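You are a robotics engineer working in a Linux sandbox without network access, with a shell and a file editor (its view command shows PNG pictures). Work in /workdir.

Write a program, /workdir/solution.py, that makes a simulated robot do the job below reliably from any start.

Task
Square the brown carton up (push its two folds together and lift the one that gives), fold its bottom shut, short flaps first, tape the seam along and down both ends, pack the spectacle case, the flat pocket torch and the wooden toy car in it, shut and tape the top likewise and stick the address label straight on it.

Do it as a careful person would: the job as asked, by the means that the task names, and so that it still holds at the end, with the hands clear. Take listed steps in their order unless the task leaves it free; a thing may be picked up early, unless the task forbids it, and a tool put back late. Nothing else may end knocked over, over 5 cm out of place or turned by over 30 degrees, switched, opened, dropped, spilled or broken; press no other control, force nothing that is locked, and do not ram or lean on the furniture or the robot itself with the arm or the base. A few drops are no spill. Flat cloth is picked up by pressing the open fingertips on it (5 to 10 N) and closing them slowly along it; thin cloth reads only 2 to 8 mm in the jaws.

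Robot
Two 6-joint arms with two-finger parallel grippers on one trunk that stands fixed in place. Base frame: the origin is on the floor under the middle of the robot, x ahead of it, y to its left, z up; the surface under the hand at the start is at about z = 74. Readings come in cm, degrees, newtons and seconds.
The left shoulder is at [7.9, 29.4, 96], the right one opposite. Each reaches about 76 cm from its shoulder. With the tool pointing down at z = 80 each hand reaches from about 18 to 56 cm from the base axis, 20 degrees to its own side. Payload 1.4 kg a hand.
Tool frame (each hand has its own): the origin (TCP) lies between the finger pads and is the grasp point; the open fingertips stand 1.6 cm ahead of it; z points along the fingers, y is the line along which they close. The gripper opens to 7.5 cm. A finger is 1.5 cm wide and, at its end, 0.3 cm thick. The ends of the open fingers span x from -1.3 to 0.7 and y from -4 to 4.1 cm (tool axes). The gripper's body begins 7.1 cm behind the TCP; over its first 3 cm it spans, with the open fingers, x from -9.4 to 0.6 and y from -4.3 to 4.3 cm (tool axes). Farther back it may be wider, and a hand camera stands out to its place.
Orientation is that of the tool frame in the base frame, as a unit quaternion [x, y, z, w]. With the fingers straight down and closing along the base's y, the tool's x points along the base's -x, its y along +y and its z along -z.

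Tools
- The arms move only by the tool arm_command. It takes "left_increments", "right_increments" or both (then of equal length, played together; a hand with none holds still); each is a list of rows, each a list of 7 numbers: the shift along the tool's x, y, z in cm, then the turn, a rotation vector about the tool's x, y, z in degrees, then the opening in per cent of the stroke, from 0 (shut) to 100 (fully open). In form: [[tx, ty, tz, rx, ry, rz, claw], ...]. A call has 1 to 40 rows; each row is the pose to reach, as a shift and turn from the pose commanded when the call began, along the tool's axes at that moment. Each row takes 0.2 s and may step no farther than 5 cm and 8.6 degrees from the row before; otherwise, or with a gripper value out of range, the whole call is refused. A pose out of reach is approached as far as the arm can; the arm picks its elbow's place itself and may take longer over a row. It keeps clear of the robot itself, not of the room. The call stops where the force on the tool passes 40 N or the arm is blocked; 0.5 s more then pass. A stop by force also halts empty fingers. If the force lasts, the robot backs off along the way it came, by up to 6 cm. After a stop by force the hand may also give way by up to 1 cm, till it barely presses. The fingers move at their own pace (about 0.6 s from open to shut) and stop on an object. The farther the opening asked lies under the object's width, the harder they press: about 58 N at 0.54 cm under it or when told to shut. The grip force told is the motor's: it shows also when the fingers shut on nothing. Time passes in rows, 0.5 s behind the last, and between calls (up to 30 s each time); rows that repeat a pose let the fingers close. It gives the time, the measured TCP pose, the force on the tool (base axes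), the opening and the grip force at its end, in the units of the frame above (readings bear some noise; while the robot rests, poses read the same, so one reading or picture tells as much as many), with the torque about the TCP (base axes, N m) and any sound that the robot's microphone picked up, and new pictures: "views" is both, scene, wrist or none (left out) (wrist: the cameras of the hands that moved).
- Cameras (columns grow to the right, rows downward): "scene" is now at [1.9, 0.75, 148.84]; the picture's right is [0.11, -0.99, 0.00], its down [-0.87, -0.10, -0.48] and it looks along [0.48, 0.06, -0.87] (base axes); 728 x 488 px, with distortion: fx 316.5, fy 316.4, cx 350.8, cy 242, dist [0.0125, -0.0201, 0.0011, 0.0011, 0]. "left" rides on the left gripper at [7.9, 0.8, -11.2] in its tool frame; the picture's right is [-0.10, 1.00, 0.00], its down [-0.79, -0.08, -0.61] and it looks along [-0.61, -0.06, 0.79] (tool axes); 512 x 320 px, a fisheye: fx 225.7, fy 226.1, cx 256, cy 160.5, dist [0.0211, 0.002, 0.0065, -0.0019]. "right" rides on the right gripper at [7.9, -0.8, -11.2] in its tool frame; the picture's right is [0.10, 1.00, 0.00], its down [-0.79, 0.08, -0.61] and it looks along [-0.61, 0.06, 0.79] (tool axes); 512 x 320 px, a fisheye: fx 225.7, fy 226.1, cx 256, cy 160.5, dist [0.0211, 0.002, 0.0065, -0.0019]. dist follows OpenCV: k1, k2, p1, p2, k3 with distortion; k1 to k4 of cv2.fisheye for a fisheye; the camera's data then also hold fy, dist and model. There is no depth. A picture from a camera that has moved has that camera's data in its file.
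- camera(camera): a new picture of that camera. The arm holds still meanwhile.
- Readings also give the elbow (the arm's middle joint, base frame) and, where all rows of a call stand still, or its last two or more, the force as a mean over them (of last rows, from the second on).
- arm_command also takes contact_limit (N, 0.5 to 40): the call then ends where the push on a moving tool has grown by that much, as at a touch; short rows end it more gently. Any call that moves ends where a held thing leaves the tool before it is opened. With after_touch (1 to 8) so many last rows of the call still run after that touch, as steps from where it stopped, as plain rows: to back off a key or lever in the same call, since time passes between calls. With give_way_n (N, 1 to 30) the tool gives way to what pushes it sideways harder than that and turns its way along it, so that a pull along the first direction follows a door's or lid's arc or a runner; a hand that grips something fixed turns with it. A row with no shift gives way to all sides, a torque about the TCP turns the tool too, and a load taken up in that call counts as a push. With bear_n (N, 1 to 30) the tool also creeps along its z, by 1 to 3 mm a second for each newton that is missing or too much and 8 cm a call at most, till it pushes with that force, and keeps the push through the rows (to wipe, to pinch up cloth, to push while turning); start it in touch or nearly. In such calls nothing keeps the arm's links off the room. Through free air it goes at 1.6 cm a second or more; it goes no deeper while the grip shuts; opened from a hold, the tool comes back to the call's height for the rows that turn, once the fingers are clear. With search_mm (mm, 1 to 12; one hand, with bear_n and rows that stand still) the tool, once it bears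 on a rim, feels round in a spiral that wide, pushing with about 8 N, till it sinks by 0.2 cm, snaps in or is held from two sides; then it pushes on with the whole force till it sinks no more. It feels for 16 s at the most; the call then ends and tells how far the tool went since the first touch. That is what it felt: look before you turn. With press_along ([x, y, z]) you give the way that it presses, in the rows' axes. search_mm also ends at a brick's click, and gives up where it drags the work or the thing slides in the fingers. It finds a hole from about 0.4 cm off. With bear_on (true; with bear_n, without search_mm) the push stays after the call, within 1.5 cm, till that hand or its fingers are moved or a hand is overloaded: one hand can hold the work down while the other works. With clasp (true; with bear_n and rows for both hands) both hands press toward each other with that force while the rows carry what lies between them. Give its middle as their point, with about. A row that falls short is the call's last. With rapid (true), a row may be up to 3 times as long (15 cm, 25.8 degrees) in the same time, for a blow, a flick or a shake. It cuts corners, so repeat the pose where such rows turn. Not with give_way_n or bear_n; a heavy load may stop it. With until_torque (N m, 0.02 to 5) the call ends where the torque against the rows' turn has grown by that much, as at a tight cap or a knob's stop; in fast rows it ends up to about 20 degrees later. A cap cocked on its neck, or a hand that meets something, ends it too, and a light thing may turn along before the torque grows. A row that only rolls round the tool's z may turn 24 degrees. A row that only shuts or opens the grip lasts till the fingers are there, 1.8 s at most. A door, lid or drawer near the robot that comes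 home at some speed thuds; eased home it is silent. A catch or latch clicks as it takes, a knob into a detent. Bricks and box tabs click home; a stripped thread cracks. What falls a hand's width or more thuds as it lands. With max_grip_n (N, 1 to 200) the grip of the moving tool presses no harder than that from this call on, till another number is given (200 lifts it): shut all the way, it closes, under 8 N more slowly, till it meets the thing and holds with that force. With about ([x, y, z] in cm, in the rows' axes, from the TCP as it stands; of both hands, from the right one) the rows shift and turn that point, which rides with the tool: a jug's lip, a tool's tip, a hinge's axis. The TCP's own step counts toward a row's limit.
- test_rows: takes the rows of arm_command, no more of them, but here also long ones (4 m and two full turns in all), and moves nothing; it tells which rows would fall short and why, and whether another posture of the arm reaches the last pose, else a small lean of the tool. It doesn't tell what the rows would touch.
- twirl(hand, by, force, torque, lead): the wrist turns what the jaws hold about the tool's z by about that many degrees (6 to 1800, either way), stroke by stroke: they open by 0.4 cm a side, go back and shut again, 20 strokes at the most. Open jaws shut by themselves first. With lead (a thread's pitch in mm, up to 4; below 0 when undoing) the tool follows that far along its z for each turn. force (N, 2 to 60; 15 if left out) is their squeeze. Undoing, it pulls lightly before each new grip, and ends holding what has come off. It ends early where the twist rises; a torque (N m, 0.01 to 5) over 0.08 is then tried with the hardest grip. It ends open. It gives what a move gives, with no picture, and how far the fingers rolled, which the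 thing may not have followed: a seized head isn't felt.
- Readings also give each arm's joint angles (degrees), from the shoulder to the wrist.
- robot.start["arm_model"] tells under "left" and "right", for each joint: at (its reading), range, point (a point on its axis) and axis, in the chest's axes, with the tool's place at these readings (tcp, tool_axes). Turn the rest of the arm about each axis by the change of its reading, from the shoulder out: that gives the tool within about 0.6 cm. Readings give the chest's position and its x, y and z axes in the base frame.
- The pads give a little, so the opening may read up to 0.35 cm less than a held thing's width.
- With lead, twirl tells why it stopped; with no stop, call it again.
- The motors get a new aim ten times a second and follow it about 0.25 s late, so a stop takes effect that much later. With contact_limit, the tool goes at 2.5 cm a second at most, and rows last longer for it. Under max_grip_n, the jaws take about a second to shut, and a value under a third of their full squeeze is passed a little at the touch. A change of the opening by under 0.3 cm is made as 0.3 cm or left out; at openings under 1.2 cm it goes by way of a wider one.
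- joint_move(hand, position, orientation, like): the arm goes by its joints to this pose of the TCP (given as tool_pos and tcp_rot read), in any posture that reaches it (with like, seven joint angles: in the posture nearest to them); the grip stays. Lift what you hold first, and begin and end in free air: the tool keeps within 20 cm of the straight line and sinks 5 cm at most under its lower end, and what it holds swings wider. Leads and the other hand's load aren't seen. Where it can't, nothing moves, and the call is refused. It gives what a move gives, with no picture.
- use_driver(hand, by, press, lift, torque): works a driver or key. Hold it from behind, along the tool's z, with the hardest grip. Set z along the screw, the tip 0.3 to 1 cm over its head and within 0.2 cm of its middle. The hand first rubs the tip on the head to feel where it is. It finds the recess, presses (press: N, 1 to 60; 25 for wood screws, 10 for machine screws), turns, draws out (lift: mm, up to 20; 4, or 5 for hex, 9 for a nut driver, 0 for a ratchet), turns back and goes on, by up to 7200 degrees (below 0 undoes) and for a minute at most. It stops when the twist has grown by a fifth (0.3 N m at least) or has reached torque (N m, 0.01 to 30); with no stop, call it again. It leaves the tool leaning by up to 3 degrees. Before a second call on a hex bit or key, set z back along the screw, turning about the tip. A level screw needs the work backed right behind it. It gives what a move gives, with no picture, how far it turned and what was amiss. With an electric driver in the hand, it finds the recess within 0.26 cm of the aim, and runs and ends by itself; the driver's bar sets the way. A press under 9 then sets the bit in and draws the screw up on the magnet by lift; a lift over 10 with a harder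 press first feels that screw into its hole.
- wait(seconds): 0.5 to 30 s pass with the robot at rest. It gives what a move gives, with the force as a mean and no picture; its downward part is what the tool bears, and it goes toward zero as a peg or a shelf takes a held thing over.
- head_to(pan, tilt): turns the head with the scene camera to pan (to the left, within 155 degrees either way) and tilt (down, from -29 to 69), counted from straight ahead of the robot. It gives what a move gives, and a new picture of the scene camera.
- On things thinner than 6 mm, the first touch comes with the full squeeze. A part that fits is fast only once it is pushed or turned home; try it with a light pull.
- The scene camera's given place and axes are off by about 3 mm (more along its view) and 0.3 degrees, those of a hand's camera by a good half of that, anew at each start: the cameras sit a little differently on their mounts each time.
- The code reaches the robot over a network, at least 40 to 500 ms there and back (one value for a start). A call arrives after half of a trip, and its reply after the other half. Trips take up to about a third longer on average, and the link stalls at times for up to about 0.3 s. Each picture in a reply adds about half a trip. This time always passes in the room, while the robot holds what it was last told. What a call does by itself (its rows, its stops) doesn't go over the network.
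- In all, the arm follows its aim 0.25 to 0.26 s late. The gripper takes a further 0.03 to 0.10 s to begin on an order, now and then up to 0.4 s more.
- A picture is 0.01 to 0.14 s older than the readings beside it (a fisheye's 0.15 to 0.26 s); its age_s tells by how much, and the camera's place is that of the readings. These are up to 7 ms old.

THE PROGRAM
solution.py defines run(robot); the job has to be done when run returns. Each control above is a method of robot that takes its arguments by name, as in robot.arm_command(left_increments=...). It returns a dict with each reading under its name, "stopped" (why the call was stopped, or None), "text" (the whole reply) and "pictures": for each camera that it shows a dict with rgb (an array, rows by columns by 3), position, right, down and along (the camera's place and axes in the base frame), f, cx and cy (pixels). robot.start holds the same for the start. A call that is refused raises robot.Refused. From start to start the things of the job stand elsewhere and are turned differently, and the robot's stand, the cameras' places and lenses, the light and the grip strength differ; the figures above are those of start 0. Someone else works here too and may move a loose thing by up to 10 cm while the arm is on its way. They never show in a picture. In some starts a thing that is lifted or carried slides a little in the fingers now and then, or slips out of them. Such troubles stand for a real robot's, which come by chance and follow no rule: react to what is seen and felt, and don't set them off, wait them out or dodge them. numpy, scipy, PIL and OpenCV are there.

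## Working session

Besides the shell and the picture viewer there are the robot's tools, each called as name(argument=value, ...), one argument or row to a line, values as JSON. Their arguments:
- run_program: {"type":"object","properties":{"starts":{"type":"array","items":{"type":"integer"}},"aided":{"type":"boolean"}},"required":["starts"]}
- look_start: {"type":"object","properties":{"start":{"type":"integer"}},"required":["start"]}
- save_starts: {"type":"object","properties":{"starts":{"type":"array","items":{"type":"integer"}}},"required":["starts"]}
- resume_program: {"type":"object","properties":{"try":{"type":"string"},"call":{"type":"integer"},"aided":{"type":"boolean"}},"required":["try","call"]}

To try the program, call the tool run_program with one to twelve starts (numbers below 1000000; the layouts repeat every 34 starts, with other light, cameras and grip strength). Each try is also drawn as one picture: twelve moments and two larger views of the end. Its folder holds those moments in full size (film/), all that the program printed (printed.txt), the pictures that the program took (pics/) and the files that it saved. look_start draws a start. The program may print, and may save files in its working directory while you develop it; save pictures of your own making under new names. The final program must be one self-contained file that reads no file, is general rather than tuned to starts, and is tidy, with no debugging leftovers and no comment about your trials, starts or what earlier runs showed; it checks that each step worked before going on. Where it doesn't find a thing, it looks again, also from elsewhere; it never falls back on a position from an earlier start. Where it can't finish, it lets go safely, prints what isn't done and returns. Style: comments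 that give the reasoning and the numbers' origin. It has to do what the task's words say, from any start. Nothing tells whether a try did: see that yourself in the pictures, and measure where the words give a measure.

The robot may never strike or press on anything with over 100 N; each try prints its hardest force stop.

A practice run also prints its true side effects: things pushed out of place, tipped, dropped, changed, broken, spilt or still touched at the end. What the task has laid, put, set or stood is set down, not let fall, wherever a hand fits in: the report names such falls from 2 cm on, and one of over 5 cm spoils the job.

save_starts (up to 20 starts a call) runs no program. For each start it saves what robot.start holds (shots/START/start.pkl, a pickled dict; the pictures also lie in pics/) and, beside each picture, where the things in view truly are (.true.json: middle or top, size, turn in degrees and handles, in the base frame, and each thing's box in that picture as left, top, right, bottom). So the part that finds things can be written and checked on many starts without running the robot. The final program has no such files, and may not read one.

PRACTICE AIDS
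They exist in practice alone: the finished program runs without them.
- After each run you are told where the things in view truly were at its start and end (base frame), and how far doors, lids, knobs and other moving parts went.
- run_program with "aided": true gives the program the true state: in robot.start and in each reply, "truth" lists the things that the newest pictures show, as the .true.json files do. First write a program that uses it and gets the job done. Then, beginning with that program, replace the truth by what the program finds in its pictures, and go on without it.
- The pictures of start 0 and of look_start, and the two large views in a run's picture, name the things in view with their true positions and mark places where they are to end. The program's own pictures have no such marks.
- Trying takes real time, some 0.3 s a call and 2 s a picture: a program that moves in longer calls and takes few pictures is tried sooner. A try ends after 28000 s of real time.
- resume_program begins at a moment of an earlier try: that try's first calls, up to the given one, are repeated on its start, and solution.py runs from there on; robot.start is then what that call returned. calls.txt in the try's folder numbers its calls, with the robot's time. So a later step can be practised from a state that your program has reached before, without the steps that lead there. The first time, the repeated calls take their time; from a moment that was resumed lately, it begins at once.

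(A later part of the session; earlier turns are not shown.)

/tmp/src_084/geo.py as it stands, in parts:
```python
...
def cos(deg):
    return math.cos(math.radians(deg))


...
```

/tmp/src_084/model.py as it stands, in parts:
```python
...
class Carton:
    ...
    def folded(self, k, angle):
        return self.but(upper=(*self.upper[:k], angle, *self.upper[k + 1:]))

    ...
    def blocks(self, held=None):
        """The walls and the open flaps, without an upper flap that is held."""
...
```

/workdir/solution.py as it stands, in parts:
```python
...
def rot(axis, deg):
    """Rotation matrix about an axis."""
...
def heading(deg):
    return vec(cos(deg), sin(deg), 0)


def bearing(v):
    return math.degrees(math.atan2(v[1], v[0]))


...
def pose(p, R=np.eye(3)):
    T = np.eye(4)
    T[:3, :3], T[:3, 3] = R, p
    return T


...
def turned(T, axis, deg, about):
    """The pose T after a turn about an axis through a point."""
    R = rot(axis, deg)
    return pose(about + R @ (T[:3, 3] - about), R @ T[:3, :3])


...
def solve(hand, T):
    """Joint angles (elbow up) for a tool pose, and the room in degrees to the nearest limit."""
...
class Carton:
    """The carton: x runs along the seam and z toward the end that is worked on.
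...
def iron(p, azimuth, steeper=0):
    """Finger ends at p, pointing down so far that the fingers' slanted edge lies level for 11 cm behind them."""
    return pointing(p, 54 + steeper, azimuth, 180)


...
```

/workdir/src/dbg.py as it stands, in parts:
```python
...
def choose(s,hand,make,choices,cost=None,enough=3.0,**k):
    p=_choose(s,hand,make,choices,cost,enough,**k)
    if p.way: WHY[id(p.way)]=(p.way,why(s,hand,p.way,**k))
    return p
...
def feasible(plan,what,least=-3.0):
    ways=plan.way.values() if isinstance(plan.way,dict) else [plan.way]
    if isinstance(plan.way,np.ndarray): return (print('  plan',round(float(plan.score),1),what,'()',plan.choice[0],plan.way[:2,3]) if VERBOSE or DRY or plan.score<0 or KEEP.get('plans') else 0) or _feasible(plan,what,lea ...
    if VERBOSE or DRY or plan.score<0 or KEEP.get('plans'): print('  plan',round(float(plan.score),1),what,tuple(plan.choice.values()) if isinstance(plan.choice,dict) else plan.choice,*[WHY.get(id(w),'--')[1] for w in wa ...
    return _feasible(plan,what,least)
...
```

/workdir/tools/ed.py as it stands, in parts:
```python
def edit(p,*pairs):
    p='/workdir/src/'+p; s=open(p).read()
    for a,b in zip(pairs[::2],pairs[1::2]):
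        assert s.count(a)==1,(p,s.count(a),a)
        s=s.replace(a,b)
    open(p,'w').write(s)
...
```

```bash
cd /workdir && cat src/arms.py src/model.py
```

```text
# ---------------------------------------------------------------- moving
class Failed(Exception):
    """A step did not work and the job cannot go on."""


class Stopped(Failed):
    """A move ended early, for the hand met something."""


class Slipped(Stopped):
    """A move ended early, for the hand lost what it held."""


class Missed(Failed):
    """A thing was not where the hand went for it."""


def differ(A, B, shift, turn):
    """Whether two poses are more than so many centimetres or degrees apart."""
    return max(np.divide(gap(A, B), (shift, turn))) > 1


def other(hand):
    return HANDS[hand == "left"]


def tip_at(p, R):
    """The tool pose that has the finger ends at p."""
    return pose(p - R @ TIP, R)


def pointing(p, pitch, azimuth, roll=0):
    """Finger ends at p, pointing down by pitch. With no roll the jaws are level and the camera is below."""
    z = heading(azimuth) * cos(pitch) - Z * sin(pitch)
    return tip_at(p, frame(z, y=heading(azimuth + 90)) @ rot(Z, roll))


def drawn_back(T, by):
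    return T @ pose([0, 0, -by])


def outward(hand, T):
    """The level way from an arm's shoulder to a pose."""
    return unit((T[:3, 3] - BASE[hand]) * vec(1, 1, 0))


def steps(A, B, step, turn):
    d, a = gap(A, B)
    return max(1, int(np.ceil(max(d / step, a / turn) - 1e-6)))


Plan = namedtuple("Plan", "score choice way")


def strictly(free):
    """A lack of room counts fourfold where the robot itself would stop short."""
    return min(free, 4 * free)


def feasible(plan, what, least=-3.0):
    """The balls round the hand are generous, so a plan may cut into them a little."""
    if plan.score < least:
        raise Failed("found no way to " + what)
    return plan


class Arms:
    """Turns poses in the base frame into rows, and keeps track of what was commanded."""

    def __init__(self, robot):
        self.robot, self.heard = robot, []
        self.note(robot.start)
        self.aim = {h: self.at(h) for h in HANDS}
        self.opening = {h: self.width(h) for h in HANDS}
        self.load = {h: np.zeros((0, 4)) for h in HANDS}  # balls round a held thing, in the tool frame
        self.blocks, self.walls = {}, []  # what stands in the room, by name, and the carton's own walls and flaps
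        self.missed = []  # poses in which the jaws have just failed to get hold
        self.random = np.random.default_rng(0)

    def note(self, reply):
        if "left_tool_pos" in reply:
            self.now = reply
        self.heard += reply.get("text", "").partition("heard:")[2].split("\n")[0].replace(",", " ").split()
        return reply

    def call(self, name, **args):
        try:
            return self.note(getattr(self.robot, name)(**args))
        except self.robot.Refused as refusal:
            raise Failed("the robot refused a call: %s" % refusal) from refusal

    def at(self, hand):
        return pose(self.now[hand + "_tool_pos"], Rot.from_quat(self.now[hand + "_tcp_rot"]).as_matrix())

    def tip(self, hand):
        return apply(self.at(hand), TIP)

    def lag(self, hand):
        return self.tip(hand) - apply(self.aim[hand], TIP)

    def width(self, hand):
        return self.now[hand + "_grip_width"]

    def force(self, hand):
        return vec(*self.now[hand + "_ft_force"])

    def play(self, paths, **options):
        """One row for each pose."""
        count = max(map(len, paths.values()))
        paths = {h: p + p[-1:] * (count - len(p)) for h, p in paths.items()}
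        for i in range(0, count, 40):
            for h, path in paths.items():
                moves = [inv(self.aim[h]) @ T for T in path[i:i + 40]]
                claw = float(np.clip(self.opening[h] / 0.075, 0, 100))
                options[h + "_increments"] = [[*M[:3, 3].tolist(), *rotvec(M[:3, :3]).tolist(), claw] for M in moves]
            reply = self.call("arm_command", **options)
            for h, path in paths.items():
                short = reply["stopped"] or h + " hand out of reach" in reply["text"]
                self.aim[h] = self.at(h) if short else path[i:i + 40][-1]
            slipped = "left the tool" in str(reply["stopped"])
            if slipped and all(self.opening[h] > 2 for h in paths):
                # Jaws that are not shut have only brushed something.
                row = i + int(re.search(r"row (\d+)", reply["stopped"])[1]) - 1
                return self.glide(**{h: path[row:] for h, path in paths.items()})
            if reply["stopped"]:
                raise (Slipped if slipped else Stopped)("a move was %s" % reply["stopped"])

    def glide(self, left=(), right=(), step=2.5, turn=7, hold=0, **options):
        """Straight moves through the given poses, both hands in step."""
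        ways = {h: list(w) for h, w in zip(HANDS, (left, right)) if len(w)}
        paths, last = {h: [] for h in ways}, dict(self.aim)
        for i in range(max(map(len, ways.values()))):
            goals = {h: w[min(i, len(w) - 1)] for h, w in ways.items()}
            n = max(steps(last[h], T, step, turn) for h, T in goals.items())
            for h, T in goals.items():
                paths[h] += [blend(last[h], T, (k + 1) / n) for k in range(n)]
            last = goals
        self.play({h: p + p[-1:] * hold for h, p in paths.items()}, **options)

    def move(self, hand, *way, **options):
        self.glide(**{hand: way}, **options)

    def jaws(self, hand, opening, **options):
        self.opening[hand] = opening
        self.play({hand: [self.aim[hand]] * 3}, **options)

    def ahead(self, hand, T):
        """The command that brings the hand to T if it lags as it does now."""
        return T @ inv(self.at(hand)) @ self.aim[hand]

    def settle(self, goals, within=0.25, axes=(1, 1, 1), turn=False):
        """Makes up for the soft joints' lag till the readings are at the goals. Gives the lag by hand."""
        if turn:
            self.glide(**{h: [self.ahead(h, T)] for h, T in goals.items()})
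        for _ in range(2):
            errors = {h: (T[:3, 3] - self.at(h)[:3, 3]) * axes for h, T in goals.items()}
            if max(np.linalg.norm(e) for e in errors.values()) < within:
                break
            self.glide(**{h: [shifted(self.aim[h], np.clip(e, -1.5, 1.5))] for h, e in errors.items()})
        return {h: self.aim[h][:3, 3] - T[:3, 3] for h, T in goals.items()}

    def feel(self, hands, way, force=5.0, step=0.3, farthest=3.0):
        """Edges the hands on till each meets something. Gives where their finger ends then read.

        The hands must have come that way already, so that the joints' friction is in the first reading. Steps are
        short since an upright hand is as stiff as 30 N a centimetre.
        """
        before = {h: self.force(h) @ way for h in hands}
        going = list(hands)
        for _ in range(int(farthest / step)):
            self.glide(**{h: [shifted(self.aim[h], step * way)] for h in going})
            going = [h for h in going if before[h] - self.force(h) @ way < force]
            if not going:
                break
        return {h: self.tip(h) for h in hands}

    def press(self, hand, T, force):
        """Pushes with the finger ends at T, and puts the push right by its reading. Along the fingers the hand is so stiff
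        that an error of a few millimetres would drive them into the card."""
        goal, free, push = self.ahead(hand, T), self.force(hand), 0.6 * force
        # The command for a push lies centimetres to the side, so the hand has to touch first.
        self.move(hand, goal, step=1)
        for _ in range(3):
            self.move(hand, loaded(hand, goal, (push, apply(T, TIP))), step=1, hold=2)
            if (self.tip(hand) - apply(T, TIP)) @ unit(force) > 1.5:
                raise Stopped("there is nothing to press on")
            push = push + 0.8 * (force + self.force(hand) - free)

    def body(self, hand):
        """Balls round an arm where it is now."""
        return self.shape(hand, solve(hand, self.at(hand))[0])

    def shape(self, hand, q, opening=None):
        """Balls round an arm and what it holds."""
        b = balls(hand, q, self.opening[hand] if opening is None else opening)
        load = self.load[hand]
        if len(load):
            b = np.vstack([np.column_stack([apply(chain(hand, q)[0], load[:, :3]), load[:, 3]]), b])
        return b

    def shapes(self, hand, way, opening=None):
        return [self.shape(hand, solve(hand, T)[0], w) for T, w in zip(way, np.broadcast_to(opening, len(way)))]

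    def clearances(self, hand, q, mate):
        """The room between an arm and each thing that it could run into."""
        b = self.shape(hand, q)
        return vec(*[room(b, blocks) for blocks in (*self.blocks.values(), self.walls)],
                   (b[:, 2] - b[:, 3]).min() - TABLE, own_room(hand, b), between(b, mate))

    def route(self, hand, goal, keep=3.0):
        """Joint angles along a free way to a pose: straight if possible, else by two random trees."""
        mate = self.body(other(hand))
        ends = [np.clip(solve(hand, T)[0], Q_LO + 0.5, Q_HI - 0.5) for T in (self.aim[hand], goal)]
        tight = [self.clearances(hand, q, mate) for q in ends]
        places = [chain(hand, q)[0][:3, 3] for q in ends]

        def free(q):
            # Less room has to do close to an end that has less itself.
            p = chain(hand, q)[0][:3, 3]
            need = np.minimum(*[c - 1 / keep + 0.09 * keep * np.linalg.norm(p - e) for c, e in zip(tight, places)])
            return all(self.clearances(hand, q, mate) > np.minimum(keep, need))

        def joined(a, b):
            n = int(np.abs((b - a) * vec(1, 1, 0.8, 0.5, 0.5, 0.4)).max() / 2) + 1
            return all(free(a + (b - a) * k / n) for k in sorted(range(1, n + 1), key=lambda k: -(k & -k)))

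        if joined(*ends):
            return ends
        trees = [[(q, None)] for q in ends]
        for tree, T in zip(trees, (self.aim[hand], goal)):
            # From a tight spot, the way out is mostly upward or backward.
            for q, margin in (solve(hand, shifted(drawn_back(T, back), up * Z)) for back in (0, 6) for up in (5, 14)):
                if margin > 0 and joined(tree[0][0], q):
                    tree.append((q, tree[0]))
        lo = np.maximum(np.minimum(*ends) - 50, vec(-100, -60, -70, -80, -75, -112))
        hi = np.minimum(np.maximum(*ends) + 50, vec(100, 80, 80, 84, 75, 112))
        for k in range(int(1200 / keep)):
            mine, theirs = trees[k % 2], trees[1 - k % 2]
            target = theirs[k // 2][0] if k < 2 * len(theirs) and k < 10 else self.random.uniform(lo, hi)
            near = min(mine, key=lambda node: np.linalg.norm(node[0] - target))
            q = near[0] + (target - near[0]) * min(1, 35 / np.linalg.norm(target - near[0]))
            if not joined(near[0], q):
                continue
            mine.append((q, near))
            meet = min(theirs, key=lambda node: np.linalg.norm(node[0] - q))
            if joined(q, meet[0]):
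                halves = [[], []]
                for half, node in zip(halves, (mine[-1], meet) if k % 2 == 0 else (meet, mine[-1])):
                    while node:
                        half.append(node[0])
                        node = node[1]
                way = halves[0][::-1] + halves[1]
                for _ in range(40):
                    i, j = sorted(self.random.choice(len(way) - 1, 2))
                    a, b = (way[n] + (way[n + 1] - way[n]) * self.random.uniform() for n in (i, j))
                    if i < j and joined(a, b):
                        way[i + 1:j + 1] = [a, b]
                return way
        if keep > 1:
            return self.route(hand, goal, keep / 2)
        raise Failed("found no free way for the %s arm" % hand)

    def travel(self, hand, goal, pace=1.0):
        """A move through free air, round whatever is known to stand there."""
        for _ in range(3):
            rows = self.rows_to(hand, goal, pace)
            self.play({hand: rows})
            # No friction or load drags a hand this far. If nothing holds it back, the robot has cut an earlier move short,
            # and its aim is not the one noted here.
            shift, turn, force = (4.5, 13, 12) if len(self.load[hand]) else (1.1, 5, 7)
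            if not differ(self.at(hand), goal, shift, turn):
                return
            if np.linalg.norm(self.force(hand)) > force:
                self.move(hand, *rows[:-6:-1])
                raise Stopped("the %s hand has met something on its way" % hand)
            self.aim[hand] = self.at(hand)
        # At a joint's limit the hand stays a little short.
        if differ(self.at(hand), goal, 2 * shift, 2 * turn):
            raise Failed("the %s arm does not get through" % hand)

    def rows_to(self, hand, goal, pace):
        """At full pace a row is 4 cm or 8 degrees. The arm then trails by 5 cm and cuts corners, so it slows down where it
        has less room than that."""
        way, mate = self.route(hand, goal), self.body(other(hand))
        angles = np.vstack([np.linspace(a, b, int(np.abs(b - a).max() * 1.5) + 2)[1:] for a, b in zip(way, way[1:])])
        fine = [chain(hand, q)[0] for q in angles[:-1]] + [goal]
        paces = np.repeat([np.clip(self.clearances(hand, q, mate).min() / 5, 0.45, pace) for q in angles[::5]], 5)
        rows, last = [], self.aim[hand]
        for T, after, limits in zip(fine, fine[1:] + [None], np.outer(paces, (4, 8))):
            if after is None or steps(last, after, *limits) > 1:
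                n = steps(last, T, *limits)
                rows += [blend(last, T, (k + 1) / n) for k in range(n)]
                last = T
        return rows

    def rate(self, hand, way, opening=None, skip=(), work=None, mates=None, floor=-99.0):
        """The least room along a way, in cm; 5 degrees to a joint's limit count as 1 cm.

        For each pose, opening may give the jaws' width, work the blocks that the finger ends work on,
        and mates the other arm's balls.
        """
        blocks = [k for name, ks in self.blocks.items() if name not in skip for k in ks]
        solved, held = [], len(self.load[hand])
        worst = 99.0 if all(differ(T, bad, 1.5, 10) for T in way for bad in self.missed) else -0.5
        for T in way:
            q, margin = solve(hand, T)
            worst = min(worst, strictly(margin / 5))
            if worst <= floor:
                return worst
            solved.append(q)
        for i, (q, width) in enumerate(zip(solved, np.broadcast_to(opening, len(way)))):
            b = self.shape(hand, q, width)
            # The finger ends are meant to touch; what lies behind them may come close, if it must.
            rest = np.delete(b[held:], FINGER_ENDS, 0)
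            near = min(room(rest, work[i] if work else ()), (rest[:, 2] - rest[:, 3]).min() - TABLE)
            worst = min(worst, room(b, blocks), strictly(own_room(hand, b)), 2.5 * near)
            if mates:
                worst = min(worst, strictly(between(b, mates[i])))
            if worst <= floor:
                break
        return worst

    def choose(self, hand, make, choices, cost=None, enough=3.0, **rating):
        """Of the ways that make() gives for the choices (if any), the one with the most room, less its cost."""
        best = Plan(-99.0, None, None)
        priced = [(cost(*choice) if cost else 0, choice) for choice in itertools.product(*choices)]
        for price, choice in sorted(priced, key=lambda entry: entry[0]):
            way = make(*choice) if enough - price > best.score else None
            if way:
                score = min(enough, self.rate(hand, way, floor=best.score + price, **rating)) - price
                if score > best.score:
                    best = Plan(score, choice, way)
        return best

    def choose_both(self, make, choices, **options):
        """Ways that the two hands can go at the same time; choices and ways are given by hand."""
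        alone = {h: self.choose(h, partial(make, h), choices, **options) for h in HANDS}
        best = Plan(-99.0, None, None)
        if min(plan.score for plan in alone.values()) <= best.score:
            return best
        for first in HANDS:
            score, choice, way = alone[first]
            second = other(first)
            mates = self.shapes(first, way, options.get("opening"))
            mate = self.choose(second, partial(make, second), choices, mates=mates, **options)
            if min(score, mate.score) > best.score:
                best = Plan(min(score, mate.score), {first: choice, second: mate.choice}, {first: way, second: mate.way})
            if best.score >= min(plan.score for plan in alone.values()):
                break
        return best


# ---------------------------------------------------------------- shapes
TABLE = 74.0
TIP = vec(-0.3, 0, 1.6)  # middle of the finger ends in the tool frame


class Block:
    """A box in the room: the pose of its middle and its half sizes."""

    def __init__(self, T, size):
        self.T, self.half = T, np.asarray(size, float) / 2

    def distance(self, pts):
        d = np.abs((pts - self.T[:3, 3]) @ self.T[:3, :3]) - self.half
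        return np.linalg.norm(np.maximum(d, 0), axis=-1) + np.minimum(d.max(-1), 0)

    def balls(self, radius=1.5):
        """Balls that roughly fill the block."""
        radius = min(radius, *self.half)
        rows = [np.linspace(radius - h, h - radius, int(np.ceil(h / 2))) if h > 2 else [0] for h in self.half]
        middles = apply(self.T, list(itertools.product(*rows)))
        return np.column_stack([middles, np.full(len(middles), radius)])


def filled(blocks):
    return np.vstack([block.balls() for block in blocks])


# The stand with the plate that carries the arms, and the mast of the head. They are measured in the scene picture;
# the robot keeps another 1.8 cm round the stand.
TRUNK = [Block(pose([4.3, 0, 71.3]), (24, 86, 40)), Block(pose([-3, 0, 120]), (8, 8, 62))]

# Balls round a shoulder and the upper arm that stands on it.
SHOULDER = {hand: np.array([[*(BASE[hand] + up * Z), 6.0] for up in (0, 7)]) for hand in HANDS}

# Balls (x, y, z, radius) that cover a finger, with y counted from its pad, and the rest of a hand.
FINGER = np.array([[0.3, 0.15, 1.35, 0.25], [-1, 0.15, 1.35, 0.25], [0.1, 0.5, -1.5, 0.5], [-3.1, 0.5, -1.5, 0.5],
                   [-1.5, 0.5, -1.5, 0.5], *([x, 0.7, -3.1, 0.7] for x in (-0.1, -1.9, -3.7, -5.5)),
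                   *([x, 1.0, -4.8, 1.0] for x in (-0.3, -2.3, -4.4, -6.4)), [-8.4, 1.0, -5.2, 1.0]])
FINGER_ENDS = [i + first for first in (0, len(FINGER)) for i in range(3)]
PALM = np.array([[x, y, -8.3, 1.4] for x in (-0.6, -4.4, -8.2) for y in (-3.1, 0, 3.1)]
                + [[-4.4, 0, -12.5, 3.6], [-4.4, 0, -16.6, 4.0], [3, 0, -11.8, 1.0], [8.2, 0, -11.8, 2.4]])


def balls(hand, q, opening=0.0):
    """Balls that cover the hand and the arm, in the base frame."""
    T, joints = chain(hand, q)
    finger = FINGER + vec(0, opening / 2, 0, 0)
    local = np.vstack([finger, finger * vec(1, -1, 1, 1), PALM])
    shoulder, elbow, wrist = joints[:3]
    motor = joints[3] + 7 * rot(Z, q[0]) @ rot(Y, sum(q[1:4])) @ Z
    arm = [[*motor, 3.3], [*wrist, 4.5], [*elbow, 5.5]] + [[*(elbow + (wrist - elbow) * t), 4.5] for t in (0.25, 0.5, 0.75)]
    arm += [[*(shoulder + (elbow - shoulder) * t), 4.0] for t in (0.5, 0.75)]
    return np.vstack([np.column_stack([apply(T, local[:, :3]), local[:, 3]]), arm])


def room(b, blocks):
    """Least distance between balls and blocks."""
    return min([(k.distance(b[:, :3]) - b[:, 3]).min() for k in blocks], default=99.0)


def apart(a, b):
    """Least distance between two sets of balls."""
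    return (np.linalg.norm(a[:, None, :3] - b[None, :, :3], axis=-1) - a[:, None, 3] - b[None, :, 3]).min()


def between(a, b):
    """Room between two arms, less what the robot itself keeps: 1.5 cm, and 4.8 round an elbow and a square forearm.

    The last 49 balls are the arm's own; any before them cover what it holds, of which the robot knows nothing.
    """
    kept = np.full((len(a), len(b)), 1.5)
    kept[-6:-2] = kept[:, -6:-2] = 3.3
    kept[-6:-2, -49:] = kept[-49:, -6:-2] = 4.8
    return (np.linalg.norm(a[:, None, :3] - b[None, :, :3], axis=-1) - a[:, None, 3] - b[None, :, 3] - kept).min()


def own_room(hand, b):
    """Distance of the hand and forearm from the trunk and the other shoulder, and of the hand from the arm's own shoulder
    and upper arm. The forearm's square edges stand out of its balls."""
    own = np.vstack([b[-2:], [[*BASE[hand], 6.0]]])
    return min(room(b[:-2], TRUNK), room(b[-5:-2], TRUNK) - 1.8, apart(b[:-6], own), apart(b[:-2], SHOULDER[other(hand)]))


# The carton's inner sizes, the length of its flaps and the card's thickness. The creases of the
# short flaps lie one card lower than those of the long ones, which are to lie on top.
LENGTH, WIDTH, HEIGHT, FLAP, CARD = 22.0, 16.0, 10.1, 8.0, 0.35


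class Carton:
    """The carton: x runs along the seam and z toward the end that is worked on.

    Its sides are counted round z from +x on, so that 0 and 2 are the short ones. The flaps' angles
    are 0 when open and 90 when shut; None stands for an end that is taped or of no interest.
    """

    def __init__(self, T, shear=90, upper=(0, 0, 0, 0), lower=(0, 0, 0, 0)):
        self.T, self.shear, self.upper, self.lower = T, shear, upper, lower
        self.middle, self.seam, self.axis = T[:3, 3], T[:3, 0], T[:3, 2]
        self.across = rot(self.axis, shear) @ self.seam
        # It shears easily till a short flap has been down between the walls.
        self.soft = upper is not None and lower is not None and upper[0] < 48

    def but(self, **changes):
        return Carton(**{**dict(T=self.T, shear=self.shear, upper=self.upper, lower=self.lower), **changes})

    def side(self, k):
        """Middle of a wall's inner face, the way along it, the way out of it, and its length."""
        sign = 1 if k < 2 else -1
        if k % 2:
            p, along, length = self.across * WIDTH / 2, -self.seam, LENGTH
        else:
            p, along, length = self.seam * LENGTH / 2, self.across, WIDTH
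        return self.middle + sign * p, sign * along, sign * cross(along, self.axis), length

    def flap(self, k, angle, end=1):
        """Middle of a flap's crease, the way from there to its edge, and the way out of its outer face."""
        p, _, out, _ = self.side(k)
        up = end * self.axis
        crease = p + up * (HEIGHT / 2 - (0 if k % 2 else 0.4))
        return crease, up * cos(angle) - out * sin(angle), out * cos(angle) + up * sin(angle)

    def hinge(self, k, angle=None):
        """The frame of an upper flap: x runs along its crease, z from there toward its edge."""
        crease, edge, face = self.flap(k, self.upper[k] if angle is None else angle)
        return pose(crease + CARD / 2 * face, frame(edge, x=self.side(k)[1]))

    def folded(self, k, angle):
        return self.but(upper=(*self.upper[:k], angle, *self.upper[k + 1:]))

    def on_flap(self, k, angle, reach, along=0.0, above=0.0):
        """A point on or above the outer face of an upper flap."""
        crease, edge, face = self.flap(k, angle)
        return crease + reach * edge + along * self.side(k)[1] + (CARD + above) * face

    def blocks(self, held=None):
        """The walls and the open flaps, without an upper flap that is held."""
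        found = []
        for k in range(4):
            p, along, out, length = self.side(k)
            found.append(Block(pose(p + out * CARD / 2, frame(out, x=along)), (length, HEIGHT, CARD)))
            for end, angles in ((1, self.upper), (-1, self.lower)):
                if angles is not None and (end, k) != (1, held):
                    crease, edge, face = self.flap(k, angles[k], end)
                    middle = crease + edge * FLAP / 2 + face * CARD / 2
                    found.append(Block(pose(middle, frame(face, x=along)), (length, FLAP, CARD)))
        return found

    def panels(self):
        """The corners of each wall, open flap and shut end."""
        found = []
        for k in range(4):
            p, along, out, length = self.side(k)
            ends = np.outer((-1, 1), along * length / 2)
            found.append(np.vstack([p + out * CARD + ends + e * self.axis * HEIGHT / 2 for e in (1, -1)]))
            for end, angles in ((1, self.upper), (-1, self.lower)):
                if angles is not None:
                    crease, edge, face = self.flap(k, angles[k], end)
                    found.append(np.vstack([crease + face * CARD + ends * 0.97 + r * edge for r in (0, FLAP)]))
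        walls = np.vstack(found[::len(found) // 4])
        for end, angles in ((1, self.upper), (-1, self.lower)):
            if angles is None:
                found.append(walls[end * (walls - self.middle) @ self.axis > 0] + end * CARD * self.axis)
        return found

    def moved(self, shift=0 * Z, yaw=0.0):
        return self.but(T=shifted(turned(self.T, Z, yaw, self.middle), shift))

    def resting(self, above=0.0):
        """The same carton with its lowest point on the table, or so far above it."""
        return self.moved((TABLE + above - np.vstack(self.panels())[:, 2].min()) * Z)

    def hull(self):
        """Solid blocks round the body and round the flaps of each end, for moves through free air."""
        found = [Block(self.T, (LENGTH + 2 * CARD + WIDTH * abs(cos(self.shear)), WIDTH + 2 * CARD, HEIGHT))]
        for end, angles in ((1, self.upper), (-1, self.lower)):
            if angles is not None:
                height = FLAP * max(0.05, max(cos(a) for a in angles))
                wider = 2 * FLAP * max(0, sin(-min(angles)))
                size = (2 * found[0].half[0] + wider, 2 * found[0].half[1] + wider, height)
                found.append(Block(self.T @ pose([0, 0, end * (HEIGHT + height) / 2]), size))
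        return found
```

```bash
cd /workdir && cat src/e50.py src/dbg.py && cat build && diff /tmp/src_084/steps4.py src/steps4.py | head -150
```

```text
TRACE=2
def main(job):
    KEEP['plans']=True
    shut_end(job)
    ready_gun(job); slide_to(job, taping_place(job), 2.2, 4)
    press_long_flaps(job); see(job)

import pickle, json, time, os, sys, itertools, traceback
np.set_printoptions(precision=1, suppress=True, linewidth=170)
VERBOSE=False; DRY=False; TRUTH={}; LOG=[]; KEEP={}; RESUME=None; JOB=[]
def snapshot(s): return pickle.dumps(({k:v for k,v in vars(s).items() if k not in('robot','now')},KEEP)) if False else pickle.dumps((plain({k:v for k,v in vars(s).items() if k not in('robot','now','random')}),plain(KEEP)))
def plain(v):
    if isinstance(v,Block): return ('#B',v.T,v.half*2)
    if isinstance(v,Carton): return ('#C',v.T,v.shear,v.upper,v.lower)
    if isinstance(v,dict): return {k:plain(x) for k,x in v.items()}
    if isinstance(v,list): return [plain(x) for x in v]
    return v
def unplain(v):
    if isinstance(v,tuple) and v and isinstance(v[0],str) and v[0] in('#B','#C'): return (Block if v[0]=='#B' else Carton)(*v[1:])
    if isinstance(v,dict): return {k:unplain(x) for k,x in v.items()}
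    if isinstance(v,list): return [unplain(x) for x in v]
    return v
_note=Arms.note
def note(s,r):
    if r.get('truth') and (r.get('pictures') or {}).get('scene') is not None:
        for k in [k for k,v in TRUTH.items() if 'now' in v]: del TRUTH[k]
    for t in r.get('truth') or []: TRUTH[t['name'].replace('brown carton ','')]=t
    LOG.append({k:v for k,v in r.items() if k!='pictures'})
    if 'heard:' in r.get('text',''):
        heard=r['text'].split('heard:')[1].split('\n')[0].strip()
        if heard.replace('rip','').strip(', ') not in('','nothing'): print('   heard',len(LOG)-1,heard[:60])
    return _note(s,r)
Arms.note=note
def mark(tag):
    s=JOB[0]; LOG[-1]['job']=snapshot(s); LOG[-1]['known']=dict(TRUTH); LOG[-1]['tag']=tag
    print(f"== {tag} #{len(LOG)-1} t{s.now['t']:.0f} cpu{time.process_time():.0f}")
_play=Arms.play
def play(s,paths,**k):
    for h,p in paths.items():
        m=min(solve(h,T)[1] for T in p)
        if m<-1: print('  !! margin',len(LOG),h,round(m,1),solve(h,min(p,key=lambda T:solve(h,T)[1]))[0].round(),[f.name for f in traceback.extract_stack() if f.name not in('play','glide','move','jaws','follow','travel','settle')][-1])
    try: _play(s,paths,**k)
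    finally:
        r=s.now; LOG[-1]['job']=snapshot(s)
        notes=[l for l in r['text'].split('\n') if l and not any(l.startswith(w) for w in('t:','left_','right_','chest','head pan','left joints allow','right joints allow','stops so far','heard'))]
        for h,p in paths.items():
            M=s.at(h); LOG[-1][h+'_cmd']=p[-1]
            if VERBOSE or r['stopped'] or notes: print(f"#{len(LOG)-1} t{r['t']:.0f} {h[0]}",M[:3,3].round(1),'e',(M[:3,3]-p[-1][:3,3]).round(1),round(gap(M,p[-1])[1]),'F',s.force(h).round(),'w',s.width(h),(r['stopped'] or '')[:90],' | '.join(notes)[:140])
Arms.play=play
_init=Job.__init__
def init(s,robot):
    _init(s,robot); JOB[:]=[s]
    if RESUME:
        import base64,zlib
        R=pickle.loads(zlib.decompress(base64.b64decode(RESUME))); TRUTH.update(R['truth'])
        j,k=pickle.loads(R['job']); vars(s).update(unplain(j)); KEEP.update(unplain(k))
    LOG[-1].update(job=snapshot(s),known=dict(TRUTH))
Job.__init__=init
WHY={}
def why(s,hand,way,opening=None,skip=(),work=None,mates=None,**k):
    out=[]; held=len(s.load[hand])
    for i,(T,w) in enumerate(zip(way,np.broadcast_to(opening,len(way)))):
        q,m=solve(hand,T); j=np.minimum(q-Q_LO,Q_HI-q); out.append((m/5,i,'q%d=%d'%(j.argmin(),q[j.argmin()]) if j.min()<=m+1e-6 else 'reach'))
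        b=s.shape(hand,q,w); rest=np.delete(b[held:],FINGER_ENDS,0); ids=np.delete(np.arange(len(b)-held),FINGER_ENDS)
        for n,ks in s.blocks.items():
            if n not in skip: out.append((room(b,ks),i,n))
        out.append((own_room(hand,b),i,'own')); out.append((2.5*((rest[:,2]-rest[:,3]).min()-TABLE),i,'table'))
        for n,blk in enumerate(work[i] if work else()):
            d=blk.distance(rest[:,:3])-rest[:,3]; out.append((2.5*d.min(),i,'work%d/ball%d'%(n,ids[d.argmin()])))
        if mates: out.append((between(b,mates[i]),i,'mate'))
    return '%s %s@%d=%.1f'%(hand[0],*min(out)[:0:-1],min(out)[0])
_choose=Arms.choose
def choose(s,hand,make,choices,cost=None,enough=3.0,**k):
    p=_choose(s,hand,make,choices,cost,enough,**k)
    if p.way: WHY[id(p.way)]=(p.way,why(s,hand,p.way,**k))
    return p
Arms.choose=choose
_feasible=feasible
def feasible(plan,what,least=-3.0):
    ways=plan.way.values() if isinstance(plan.way,dict) else [plan.way]
    if isinstance(plan.way,np.ndarray): return (print('  plan',round(float(plan.score),1),what,'()',plan.choice[0],plan.way[:2,3]) if VERBOSE or DRY or plan.score<0 or KEEP.get('plans') else 0) or _feasible(plan,what,least)
    if VERBOSE or DRY or plan.score<0 or KEEP.get('plans'): print('  plan',round(float(plan.score),1),what,tuple(plan.choice.values()) if isinstance(plan.choice,dict) else plan.choice,*[WHY.get(id(w),'--')[1] for w in ways])
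    return _feasible(plan,what,least)
def state(tag=''):
    t=TRUTH; c=t.get('brown carton',{})
    g=lambda k:round(t[k]['now']) if k in t else '-'
    if c: print('   TRUTH',tag,c.get('centre'),c.get('yaw'),c.get('tilt'),'walls',*[g(k+' wall') for k in('left','back','right')],'bot',*[g(k+' bottom flap') for k in('left','right','front','back')],'top',*[g(k+' top flap') for k in('left','right','front','back')])
def see(job,tag=''):
    if not DRY: job.look(); state(tag)
_see=Job.see_carton
def see_carton(s,guess,*a,**k):
    K=_see(s,guess,*a,**k); c=TRUTH.get('brown carton')
    if K is None: print('   carton not seen')
    elif c:
        e=min([K.side(i)[0]+.17*K.side(i)[2]-c['centre'] for i in(1,3)],key=np.linalg.norm); w=[TRUTH[n]['now'] for n in('left wall','right wall') if n in TRUTH]
        print('   seen',K.middle,round(bearing(K.seam)),round(K.shear),'moved',(K.middle-guess.middle)[:2],'err',e,round(wrap(bearing(K.seam)-c['yaw'],180)),'true shear',w[:1],'tilt',c['tilt'])
    return K
Job.see_carton=see_carton
def traced(f,n):
    def g(job,*a,**k):
        r=f(job,*a,**k)
        if KEEP.get('plans'): see(job)
        mark('moved '+a[0] if n.startswith('move_') else n+' '+a[0] if n=='pack_good' else n); return r
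    return g
for _n in 'slide_to bend_short_flap iron_short_flap spread_near_flap hold_short_flaps bend_long_flap iron_long_flaps draw_tape move_good move_gun slide_carton square_up stand_up set_square shut_end tape_seam lay_over turn_over pack_good take_label lay_label stick_label press_long_flaps spread_long_flaps take_stock return_gun survey'.split():
    if _n in globals(): globals()[_n]=traced(globals()[_n],_n)
STEPS=[(w,globals()[f.__name__]) for w,f in STEPS]
TRACE=False
def true_roller(job,seam):
    if DRY or TRACE<2: return ''
    job.look(); g=TRUTH.get('blue tape gun'); G=job.at('right')@inv(TAPING_GRIP); d=vec(*g['centre'])-apply(G,[-14.15,5,0]); return vec(d@seam.way,d@cross(seam.way,Z),d[2])
def true_label(job):
    l,c=TRUTH.get('address label'),TRUTH.get('brown carton')
    return l and c and 'true yaw %.0f'%wrap(l['yaw']-c['yaw'],90)+' tilt %d z'%l['tilt']+str(l.get('foot_top_z'))
def dry_patch():
    def roller(s,job):
        p=(job.aim['right']@inv(s.grip))[:3,3]-s.top; a,z=p@s.way,p[2]
        f=sys._getframe(1).f_locals.get('stages',[(0,3)])[-1]; a,z=f[0],f[1]
        return (END,-1,0) if a>END-.5 and z>0 else (a+2*(a<-10),1.2,0) if z>1.1 else (END*np.sign(a),z,0)
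    Arms.press=lambda s,h,T,f:s.move(h,T); Seam.centre=lambda *a:0; Squeeze.slack=lambda s:-1.2; Seam.roller=roller; _d=draw_tape; Sight0=type('S',(),dict(mask=lambda s,*a:np.zeros((2,2),bool),draw=lambda s,*a:np.ones((2,2)))); _l=Job.look; Job.look=lambda s,*a,**k:(_l(s,*a,**k),Sight0())[1]
    Job.review=lambda s,sight:True; globals().update(see_which=lambda job,*g:job.put_carton(g[1]) or job.park(*HANDS),flap_left_up=lambda job:0,seam_gapes=lambda job:False,see_label=lambda job,place:place); globals().update(shows_inside=lambda job,name:True,tape_shows=lambda job:True,draw_tape=lambda job:_d(job) or True)
def where(e):
    print('FAILED' if DRY else '   at #%d'%(len(LOG)-1),repr(e)[:100 if DRY else 0],[f'{f.name}:{f.lineno}' for f in traceback.extract_tb(e.__traceback__)[1:] if f.name not in('g','repeated','feasible','play','glide','move')])
    if DRY: raise SystemExit
def finish():
    pickle.dump(LOG,open('log.pkl','wb')); print(' '*2600)
def run(robot):
    job=Job(robot)
    try: main(job)
    except SystemExit: pass
    except Exception as e:
        print('FAILED',repr(e),[f'{f.name}:{f.lineno}' for f in traceback.extract_tb(e.__traceback__)[2:] if f.name not in('g','repeated','feasible','play','glide','move')]); KEEP['failed']=repr(e)
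    if not DRY: job.call('head_to',pan=150,tilt=-20); finish()
def probe(job,tag=''):
    see(job,tag)
    for h in HANDS: print('      ',h[0],'tip',job.tip(h),'lag',job.tip(h)-apply(job.aim[h],TIP),'F',job.force(h).round())

_follow=Squeeze.follow
def follow(s,stages,**k):
    if not KEEP.get('probe') or DRY or len(stages)<3 or stages[0][0]>stages[-1][0]: return _follow(s,stages,**k)
    for st in stages:
        _follow(s,[st],**k); j=s.job; j.look(); c=TRUTH['brown carton']; w=[TRUTH[n]['now'] for n in('left wall','right wall') if n in TRUTH]
        print('     cmd',st[0],round(st[1]),'true',w[:1],'tilt',c['tilt'],'z',c['centre'][2],'slack %.1f'%s.slack(),*[(j.tip(h)[2]-s.unloaded(h)[2]).round(1) for h in HANDS],*[j.force(h)[1:].round() for h in HANDS])
Squeeze.follow=follow
#!/bin/bash
# ./build e9 [RUN CALL] -> dev solution (with the commanded state of that moment)
cd /workdir; (cat src/geo.py src/model.py src/arms.py src/see.py $(ls src/steps*.py 2>/dev/null) src/dbg.py src/$1.py; [ -n "$2" ] && python3 tools/resume.py $2 "$3") > solution.py; python3 -m py_compile solution.py
4a5
> BENT = 66  # from about 74 degrees on, a finger under a long flap would meet the end wall
127,168c128,130
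< def finish_long_flap(job, k):
<     """The left hand folds as far as its finger under the flap allows. There the right one takes over and presses the flap
<     level for a while. Otherwise it would spring back so far that one hand could not press both long flaps down."""
<     fold_long_flap(job, k, 60)
<     for angle in range(64, 81, 4):
<         lag = job.lag("left")
<         fold_long_flap(job, k, angle)
<         # Once that finger is caught on the end wall, the hand tips the carton and lags by 1.3 cm more with each step.
<         if (job.lag("left") - lag)[2] > 0.45:
<             fold_long_flap(job, k, angle - 4)
<             break
<     eased, carton = *folding(job, k, job.carton.upper[k] - 4), see_again(job)
< 
<     def way(along, *slope):
<         spots = [carton.on_flap(k, angle, 5.4 / sin(angle)) + along * carton.seam for angle in (72, 90)]
<         return [pointing(p, *slope) for p in (spots[0] + 5 * Z, *spots)]
< 
<     work = [carton.folded(k, angle).blocks() for angle in (55, 76, 92)]
<     plan = feasible(job.choose("right", way, [(4, 7), (45, 55, 65), range(-60, 91, 30), (0, 180, 90, -90)], opening=0, enough=1.5,
<                                skip=["carton"], work=work, mates=[job.body("left")] * 3,
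<                                cost=lambda along, pitch, azimuth, roll: 0.02 * (65 - pitch) + 0.03 * along), "press a long flap")
<     job.opening["right"] = 0
<     job.travel("right", plan.way[0])
<     on, level = [job.ahead("right", T) for T in plan.way[1:]]
<     job.move("right", shifted(on, 2.2 * Z), step=1)
<     job.feel(["right"], -Z, 4, 0.35, 3.2)
<     # Should the press fail, the flap springs back as from a short bend.
<     job.opening["left"], job.carton = 1.6, carton.folded(k, 38)
<     # From a flap that is steeper than 75 degrees, which is 1.7 cm over level here, the right hand would push the carton away.
<     # One that is so low may rest on the left finger and not yield at all.
<     sink = max(-0.1, job.tip("right")[2] - apply(plan.way[2], TIP)[2] - 1.7)
<     with contextlib.suppress(Stopped):
<         job.glide([eased], [shifted(job.aim["right"], -sink * Z)], step=0.5, hold=3)
<     job.move("left", off_the_end(carton, eased), step=1.2, turn=3)
<     # The left hand may have held the carton tipped.
<     job.carton = carton.folded(k, 72)
<     astray = (see_again(job).on_flap(k, 90, 5.4) - carton.on_flap(k, 90, 5.4)) @ carton.across
<     job.carton = job.carton.folded(k, 38)
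<     if abs(astray) > 1.2:
<         on, level = (shifted(T, np.clip(astray, -4, 4) * carton.across) for T in (on, level))
<         job.move("right", pose(level[:3, 3] * (1, 1, 0) + job.aim["right"][2, 3] * Z, level[:3, :3]), step=1)
<     job.move("right", loaded("right", level, (-8 * Z, apply(level, TIP))), step=1)
---
> def bend_long_flap(job, k):
>     """The left hand bends the flap that it holds till the crease has given, and leaves it where it will rest."""
>     fold_long_flap(job, k, BENT)
170,178c132,167
<     pressed = job.tip("right")
<     job.move("right", on, shifted(on, 5 * Z), step=1.2)
<     job.park("right")
<     job.carton = job.carton.folded(k, KEPT * 90)
<     # Within 3.3 cm of the crease, the push is too weak to get the flap level.
<     crease, inward, _ = see_again(job).flap(k, 90)
<     if TRACE: print("   astray %.1f lever %.1f" % (astray, (pressed - crease) @ inward))
<     if (pressed - crease) @ inward < 3.3:
<         job.put_carton(job.carton.folded(k, 42))
---
>     fold_long_flap(job, k, KEPT * BENT - 2)
>     job.jaws("left", 3.5)
>     job.move("left", off_the_end(job.carton, job.aim["left"]), step=1.2, turn=3)
>     job.park("left")
>     see_again(job)
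> 
> 
> @again_if_missed
> def iron_long_flaps(job):
>     """Presses the bent long flaps level by their edges, or they would stay too far apart for two fingers to shut them.
>     While the near one still stands up, the hand comes slantwise."""
>     carton = job.carton
>     bent = [k for k in (1, 3) if carton.upper[k] > 20]
>     angles = np.linspace(min(carton.upper[k] for k in bent), 78, 5)
>     cartons = [carton.but(upper=tuple(max(a, angle) if k in bent else a for k, a in enumerate(carton.upper)))
>                for angle in (angles[0], *angles, 90)]
>     edges = [np.array([c.on_flap(k, c.upper[k], FLAP) for k in bent]) for c in cartons]
>     middles = [vec(*e.mean(0)[:2], e[:, 2].max()) + (i == 0) * 2.5 * Z for i, e in enumerate(edges)]
> 
>     def way(along, swing):
>         forward = heading(bearing(carton.across) + swing)
>         return [iron(p + along * carton.seam + 5.3 * forward, bearing(forward)) for p in middles]
> 
>     work = [c.blocks() for c in cartons[:1]] + [c.folded(1, 120).folded(3, 120 if 3 in bent else c.upper[3]).blocks() for c in cartons[1:]]
>     plan = feasible(job.choose("right", way, [(0, 3, 6, -3), range(-60, 61, 10)], opening=0, skip=["carton"], work=work, enough=2.5,
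>                                cost=lambda along, swing: 0.03 * abs(along) + 4 * (1 - cos(swing)) * (len(bent) - 0.6)), "press a long flap")
>     arrive(job, "right", 0, plan.way)
>     job.move("right", *[job.ahead("right", T) for T in plan.way[1:-1]], step=1.2)
>     felt = job.feel(["right"], -Z, 9, 0.4, 4)["right"]
>     if TRACE: print("   ironed", plan.choice, "%.1f" % (felt - apply(plan.way[-1], TIP))[2], job.force("right").round())
>     if TRACE > 1: see(job)
>     job.call("wait", seconds=10)
>     job.move("right", *plan.way[-2::-1], step=1.5)
>     for k in bent:
>         job.put_carton(job.carton.folded(k, KEPT * 88))
>     see_again(job)
219a209
>         if TRACE: job.look("left"); job.look(); mark("hover")
250c240,241
<     finish_long_flap(job, 1)
---
>     job.park("right")
>     bend_long_flap(job, 1)
258c249
<     finish_long_flap(job, 3)
---
>     bend_long_flap(job, 3)
275,277c266,270
<         for _ in range(2):
<             if job.carton.upper[k] < 48:
<                 step(job)
---
>         if job.carton.upper[k] < 28:
>             step(job)
>         if job.carton.upper[k] < 48:
>             to_bench(job, 5, 15)
>             iron_long_flaps(job)
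```

```bash
cd /workdir && python3 - <<'E'
exec(open('/workdir/tools/ed.py').read())
edit('steps4.py','''    work = [c.blocks() for c in cartons[:1]] + [c.folded(1, 120).folded(3, 120 if 3 in bent else c.upper[3]).blocks() for c in cartons[1:]]
    plan = feasible(job.choose("right", way, [(0, 3, 6, -3), range(-60, 61, 10)], opening=0, skip=["carton"], work=work, enough=2.5,
                               cost=lambda along, swing: 0.03 * abs(along) + 4 * (1 - cos(swing)) * (len(bent) - 0.6)), "press a long flap")
''','''    upright = [block for block in carton.folded(1, 90).blocks() if 3 not in bent and block.T[2, 3] > middles[-1][2] + 2.5]
    plan = feasible(job.choose("right", way, [(0, 3, 6, -3), range(-60, 61, 10)], opening=0, skip=["carton"], enough=2.5,
                               work=[carton.blocks()] + [upright] * 6,
                               cost=lambda along, swing: 0.03 * abs(along) + 4 * (1 - cos(swing)) * len(bent) ** 3), "press a long flap")
''')
E
./build e40 && LIM=0 ./py tools/dry.py -v 14 2>&1 | grep -i -E "long flap|FAILED|margin" | head -30; cat tools/dry.py | head -60
```

```text
   plan 0.6 take a long flap (8, 30, 1) r work1/ball4@4=1.1
   plan 1.6 take a long flap (8, 30, 1) r work10/ball18@3=2.1
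   plan 2.0 take a long flap by its end (9.0, 90) l q3=-70@4=3.6
   plan 0.5 press a long flap (-3, 50) r work0/ball34@6=2.1
   plan 1.6 take a long flap by its end (9.4, 90) l work4/ball8@3=2.0
   plan -3.3 press a long flap (6, 30) r q5=112@3=1.1
   Trouble: found no way to press a long flap
   FAILED Failed('found no way to press a long flap') ['shut_end:2395', 'iron_long_flaps:2280']
# offline run of solution.py with a perfect robot and perception: ./py tools/dry.py [-v] layouts...
import sys,pickle,glob,os,copy,time,io,contextlib,numpy as np
from scipy.spatial.transform import Rotation as Rot
F=pickle.load(open('/workdir/view/found.pkl','rb')); src=open('/workdir/solution.py').read()
st0=pickle.load(open(glob.glob('/workdir/runs/040_start0/log.pkl')[0],'rb'))[0]
NAMES={'carton':'brown carton','tape gun':'blue tape gun','leaflet':'carton leaflet','label':'address label'}
def one(n):
    g={}; exec(src,g); g['DRY']=True; g['VERBOSE']='-vv' in sys.argv
    class R:
        class Refused(Exception): pass
        def __init__(s): s.s={k:v for k,v in st0.items() if k not in('pictures','truth')}; s.s['text']=''; s.s['stopped']=None; s.start=dict(s.s); s.calls=0; s.shut={}
        def arm_command(s,**k):
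            job=g['JOB'][0]; s.calls+=1
            for h in('left','right'):
                rows=k.get(h+'_increments')
                if rows:
                    r=rows[-1]; T=job.aim[h]@g['pose'](r[:3],g['from_rotvec'](r[3:6])); m=len(rows); last=np.eye(4)
                    for row in rows:
                        M=g['pose'](row[:3],g['from_rotvec'](row[3:6])); d,a=g['gap'](last,M); last=M; assert d<=5 and a<=8.6,(d,a)
                    s.s[h+'_tool_pos']=list(T[:3,3]); s.s[h+'_tcp_rot']=list(Rot.from_matrix(T[:3,:3]).as_quat())
                    f=sys._getframe(); w=0.0
                    while f:
                        if f.f_code.co_name=='take': w=sum(f.f_locals['widths'])/2
                        if f.f_code.co_name=='take_label': w=.03
                        if f.f_code.co_name=='grasp_flap': w=.3
                        f=f.f_back
                    s.s[h+'_grip_width']=r[6]*.075 if r[6] else (s.s[h+'_grip_width'] if s.shut.get(h) else w); s.shut[h]=not r[6]
            s.s['t']+=m*.2+.8; return dict(s.s)
        def __getattr__(s,n): return lambda **k:dict(s.s)
    J=g['Job']; slid=[]; _sl=g['slide_carton']
    g['slide_carton']=lambda job,goal:(_sl(job,goal),slid.append(goal))
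    def look(s,*a,**k): s.outline=F[n]['outline']; s.robot.calls+=1
    def find(s,name,sight):
        if name not in s.places: s.put(name,slid[-1] if name=='carton' and slid else F[n][NAMES.get(name,name)])
        return True
    def see_carton(s,guess,*a,**k):
        if k.get('shear')==23:
            if not opened: return None
            guess=g['on_its_side'](s.places['carton'],46)
        s.put_carton(guess); return guess
    opened=[]; _oc=g['open_carton']; g['open_carton']=lambda job,goal,*a:(opened.append((job.places['carton'],goal)),_oc(job,goal,*a))
    J.look,J.find,J.see_carton=look,find,see_carton
    if 'dry_patch' in g: g['dry_patch']()
    r=R(); out=io.StringIO(); t=time.time()
    with contextlib.redirect_stdout(out): g['run'](r)
    lines=out.getvalue().split('\n')
    if not any(a.startswith('-v') for a in sys.argv):
        lim=float(os.environ.get('LIM',0.3))
        lines=[l for l in lines if l.startswith(('FAILED','  !!')) or l.startswith('  plan') and float(l.split()[1])<lim]
    b=g['JOB'][0].bench
    return f"{n}: t{r.s['t']:.0f} calls {r.calls} cpu {time.time()-t:.0f} bench {b[0,3]:.0f} {b[1,3]:.0f} {g['bearing'](b[:3,0]):.0f} moves {out.getvalue().count('== moved')}"+''.join(f" slid {T[0,3]:.0f} {T[1,3]:.0f} {g['bearing'](T[:3,0]):.0f}" for T in slid)+''.join(' open %d %d %d'%(A[0,3],A[1,3],g['bearing'](A[:3,0]))+(' -> %d %d %d'%(B[0,3],B[1,3],g['bearing'](B[:3,0])) if g['differ'](A,B,.1,1) else '') for A,B in opened)+''.join('\n   '+l.strip()[:170] for l in lines if l.strip())
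os.chdir('/tmp')
ns=[int(a) for a in sys.argv[1:] if a[0]!='-'] or range(34)
from multiprocessing import Pool
import re,collections
agg=collections.OrderedDict(); heads=[]
with Pool(2) as p:
    for n,o in zip(ns,p.imap(one,ns)):
        if any(a.startswith('-v') for a in sys.argv): print(o,flush=True); continue
        L=o.split('\n'); heads.append(re.sub(r' calls \d+| bench| t\d+','',L[0]))
```

```bash
cd /workdir && cat > /tmp/t1.py <<'E'
exec(open('/workdir/solution.py').read())
c=Carton(pose([46,-23,79.4],rot(Z,-57)),upper=(88,50,88,38),lower=None)
top=c.middle+5.4*Z
for along in (0,5):
  for lean in (-40,-30,-15,0,15,30,40):
    row=[]
    for swing in (-60,-45,-30,-15,0,10,20,30,40,50):
        f=heading(bearing(c.across)+swing)
        ms=[]
        for up in (8,0):
            p=top+along*c.seam+up*Z
            T=turned(iron(p+5.3*f,bearing(f)),f,lean,p)
            q,m=solve('right',T); ms.append(m)
        row.append(min(ms))
    print(along,lean,np.round(row))
E
./py /tmp/t1.py
```

```text
0 -40 [-19. -43. -58. -39. -24. -15.  -6.   3.  12.  23.]
0 -30 [-21. -43. -61. -44. -29. -19. -10.   0.  11.  22.]
0 -15 [-23. -42. -59. -49. -34. -24. -13.  -2.  10.  22.]
0 0 [-22. -39. -55. -54. -38. -27. -15.  -3.  10.  22.]
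0 15 [-20. -35. -51. -57. -40. -28. -15.  -2.  11.  10.]
0 30 [-15. -30. -45. -61. -41. -27. -12.   1.  -0. -12.]
0 40 [-11. -25. -41. -60. -41. -25.  -9.  -1. -15. -30.]
5 -40 [-30. -54. -49. -32. -18.  -9.  -1.   8.  18.  29.]
5 -30 [-31. -52. -53. -37. -23. -13.  -4.   6.  17.  29.]
5 -15 [-31. -49. -58. -43. -28. -18.  -7.   4.  17.  29.]
5 0 [-30. -46. -61. -47. -31. -20.  -8.   4.  17.  22.]
5 15 [-26. -41. -57. -51. -33. -21.  -8.   5.  11.  -1.]
5 30 [-21. -36. -51. -54. -33. -19.  -5.   1. -14. -34.]
5 40 [-16. -30. -47. -56. -32. -16.  -2. -16. -37. -41.]
```

```bash
cd /workdir && python3 - <<'E'
exec(open('/workdir/tools/ed.py').read())
edit('steps4.py','''    plan = feasible(job.choose("right", way, [(0, 3, 6, -3), range(-60, 61, 10)], opening=0, skip=["carton"], enough=2.5,
                               work=[carton.blocks()] + [upright] * 6,
                               cost=lambda along, swing: 0.03 * abs(along) + 4 * (1 - cos(swing)) * len(bent) ** 3), "press a long flap")
''','''    plan = feasible(job.choose("right", way, [(0, 3, 5, -3), range(30, 61, 5)], opening=0, skip=["carton"], enough=2.0,
                               work=[carton.blocks()] + [upright] * 6,
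                               cost=lambda along, swing: 0.03 * abs(along) + 0.03 * (swing - 30) * len(bent)), "press a long flap")
''','''    """Presses the bent long flaps level by their edges, or they would stay too far apart for two fingers to shut them.
    While the near one still stands up, the hand comes slantwise."""''','''    """Presses the bent long flaps level by their edges, or they would stay too far apart for two fingers to shut them.
    The wrist rolls far enough for that only with the hand slantwise across the seam."""''')
E
./build e40 && LIM=0 ./py tools/dry.py -v 14 9 2>&1 | grep -i -E "press a long flap|FAILED|margin" | head -30; ./build e50 084_start150 "iron_short_flap:1"
```

```text
   plan 1.3 press a long flap (-3, 50) r work0/ball34@6=2.1
   plan 1.6 press a long flap (5, 35) r q5=107@3=2.1
   plan 1.4 press a long flap (0, 50) r work0/ball34@6=2.1
   plan 1.6 press a long flap (5, 35) r q5=107@3=2.1
   plan 1.4 press a long flap (0, 50) r work0/ball34@6=2.1
   plan 1.3 press a long flap (3, 40) r q5=106@3=2.3
   plan 1.4 press a long flap (0, 50) r work0/ball34@6=2.1
   plan 1.3 press a long flap (3, 40) r q5=106@3=2.3resume try 084_start150 call 119 (logidx 119)
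```

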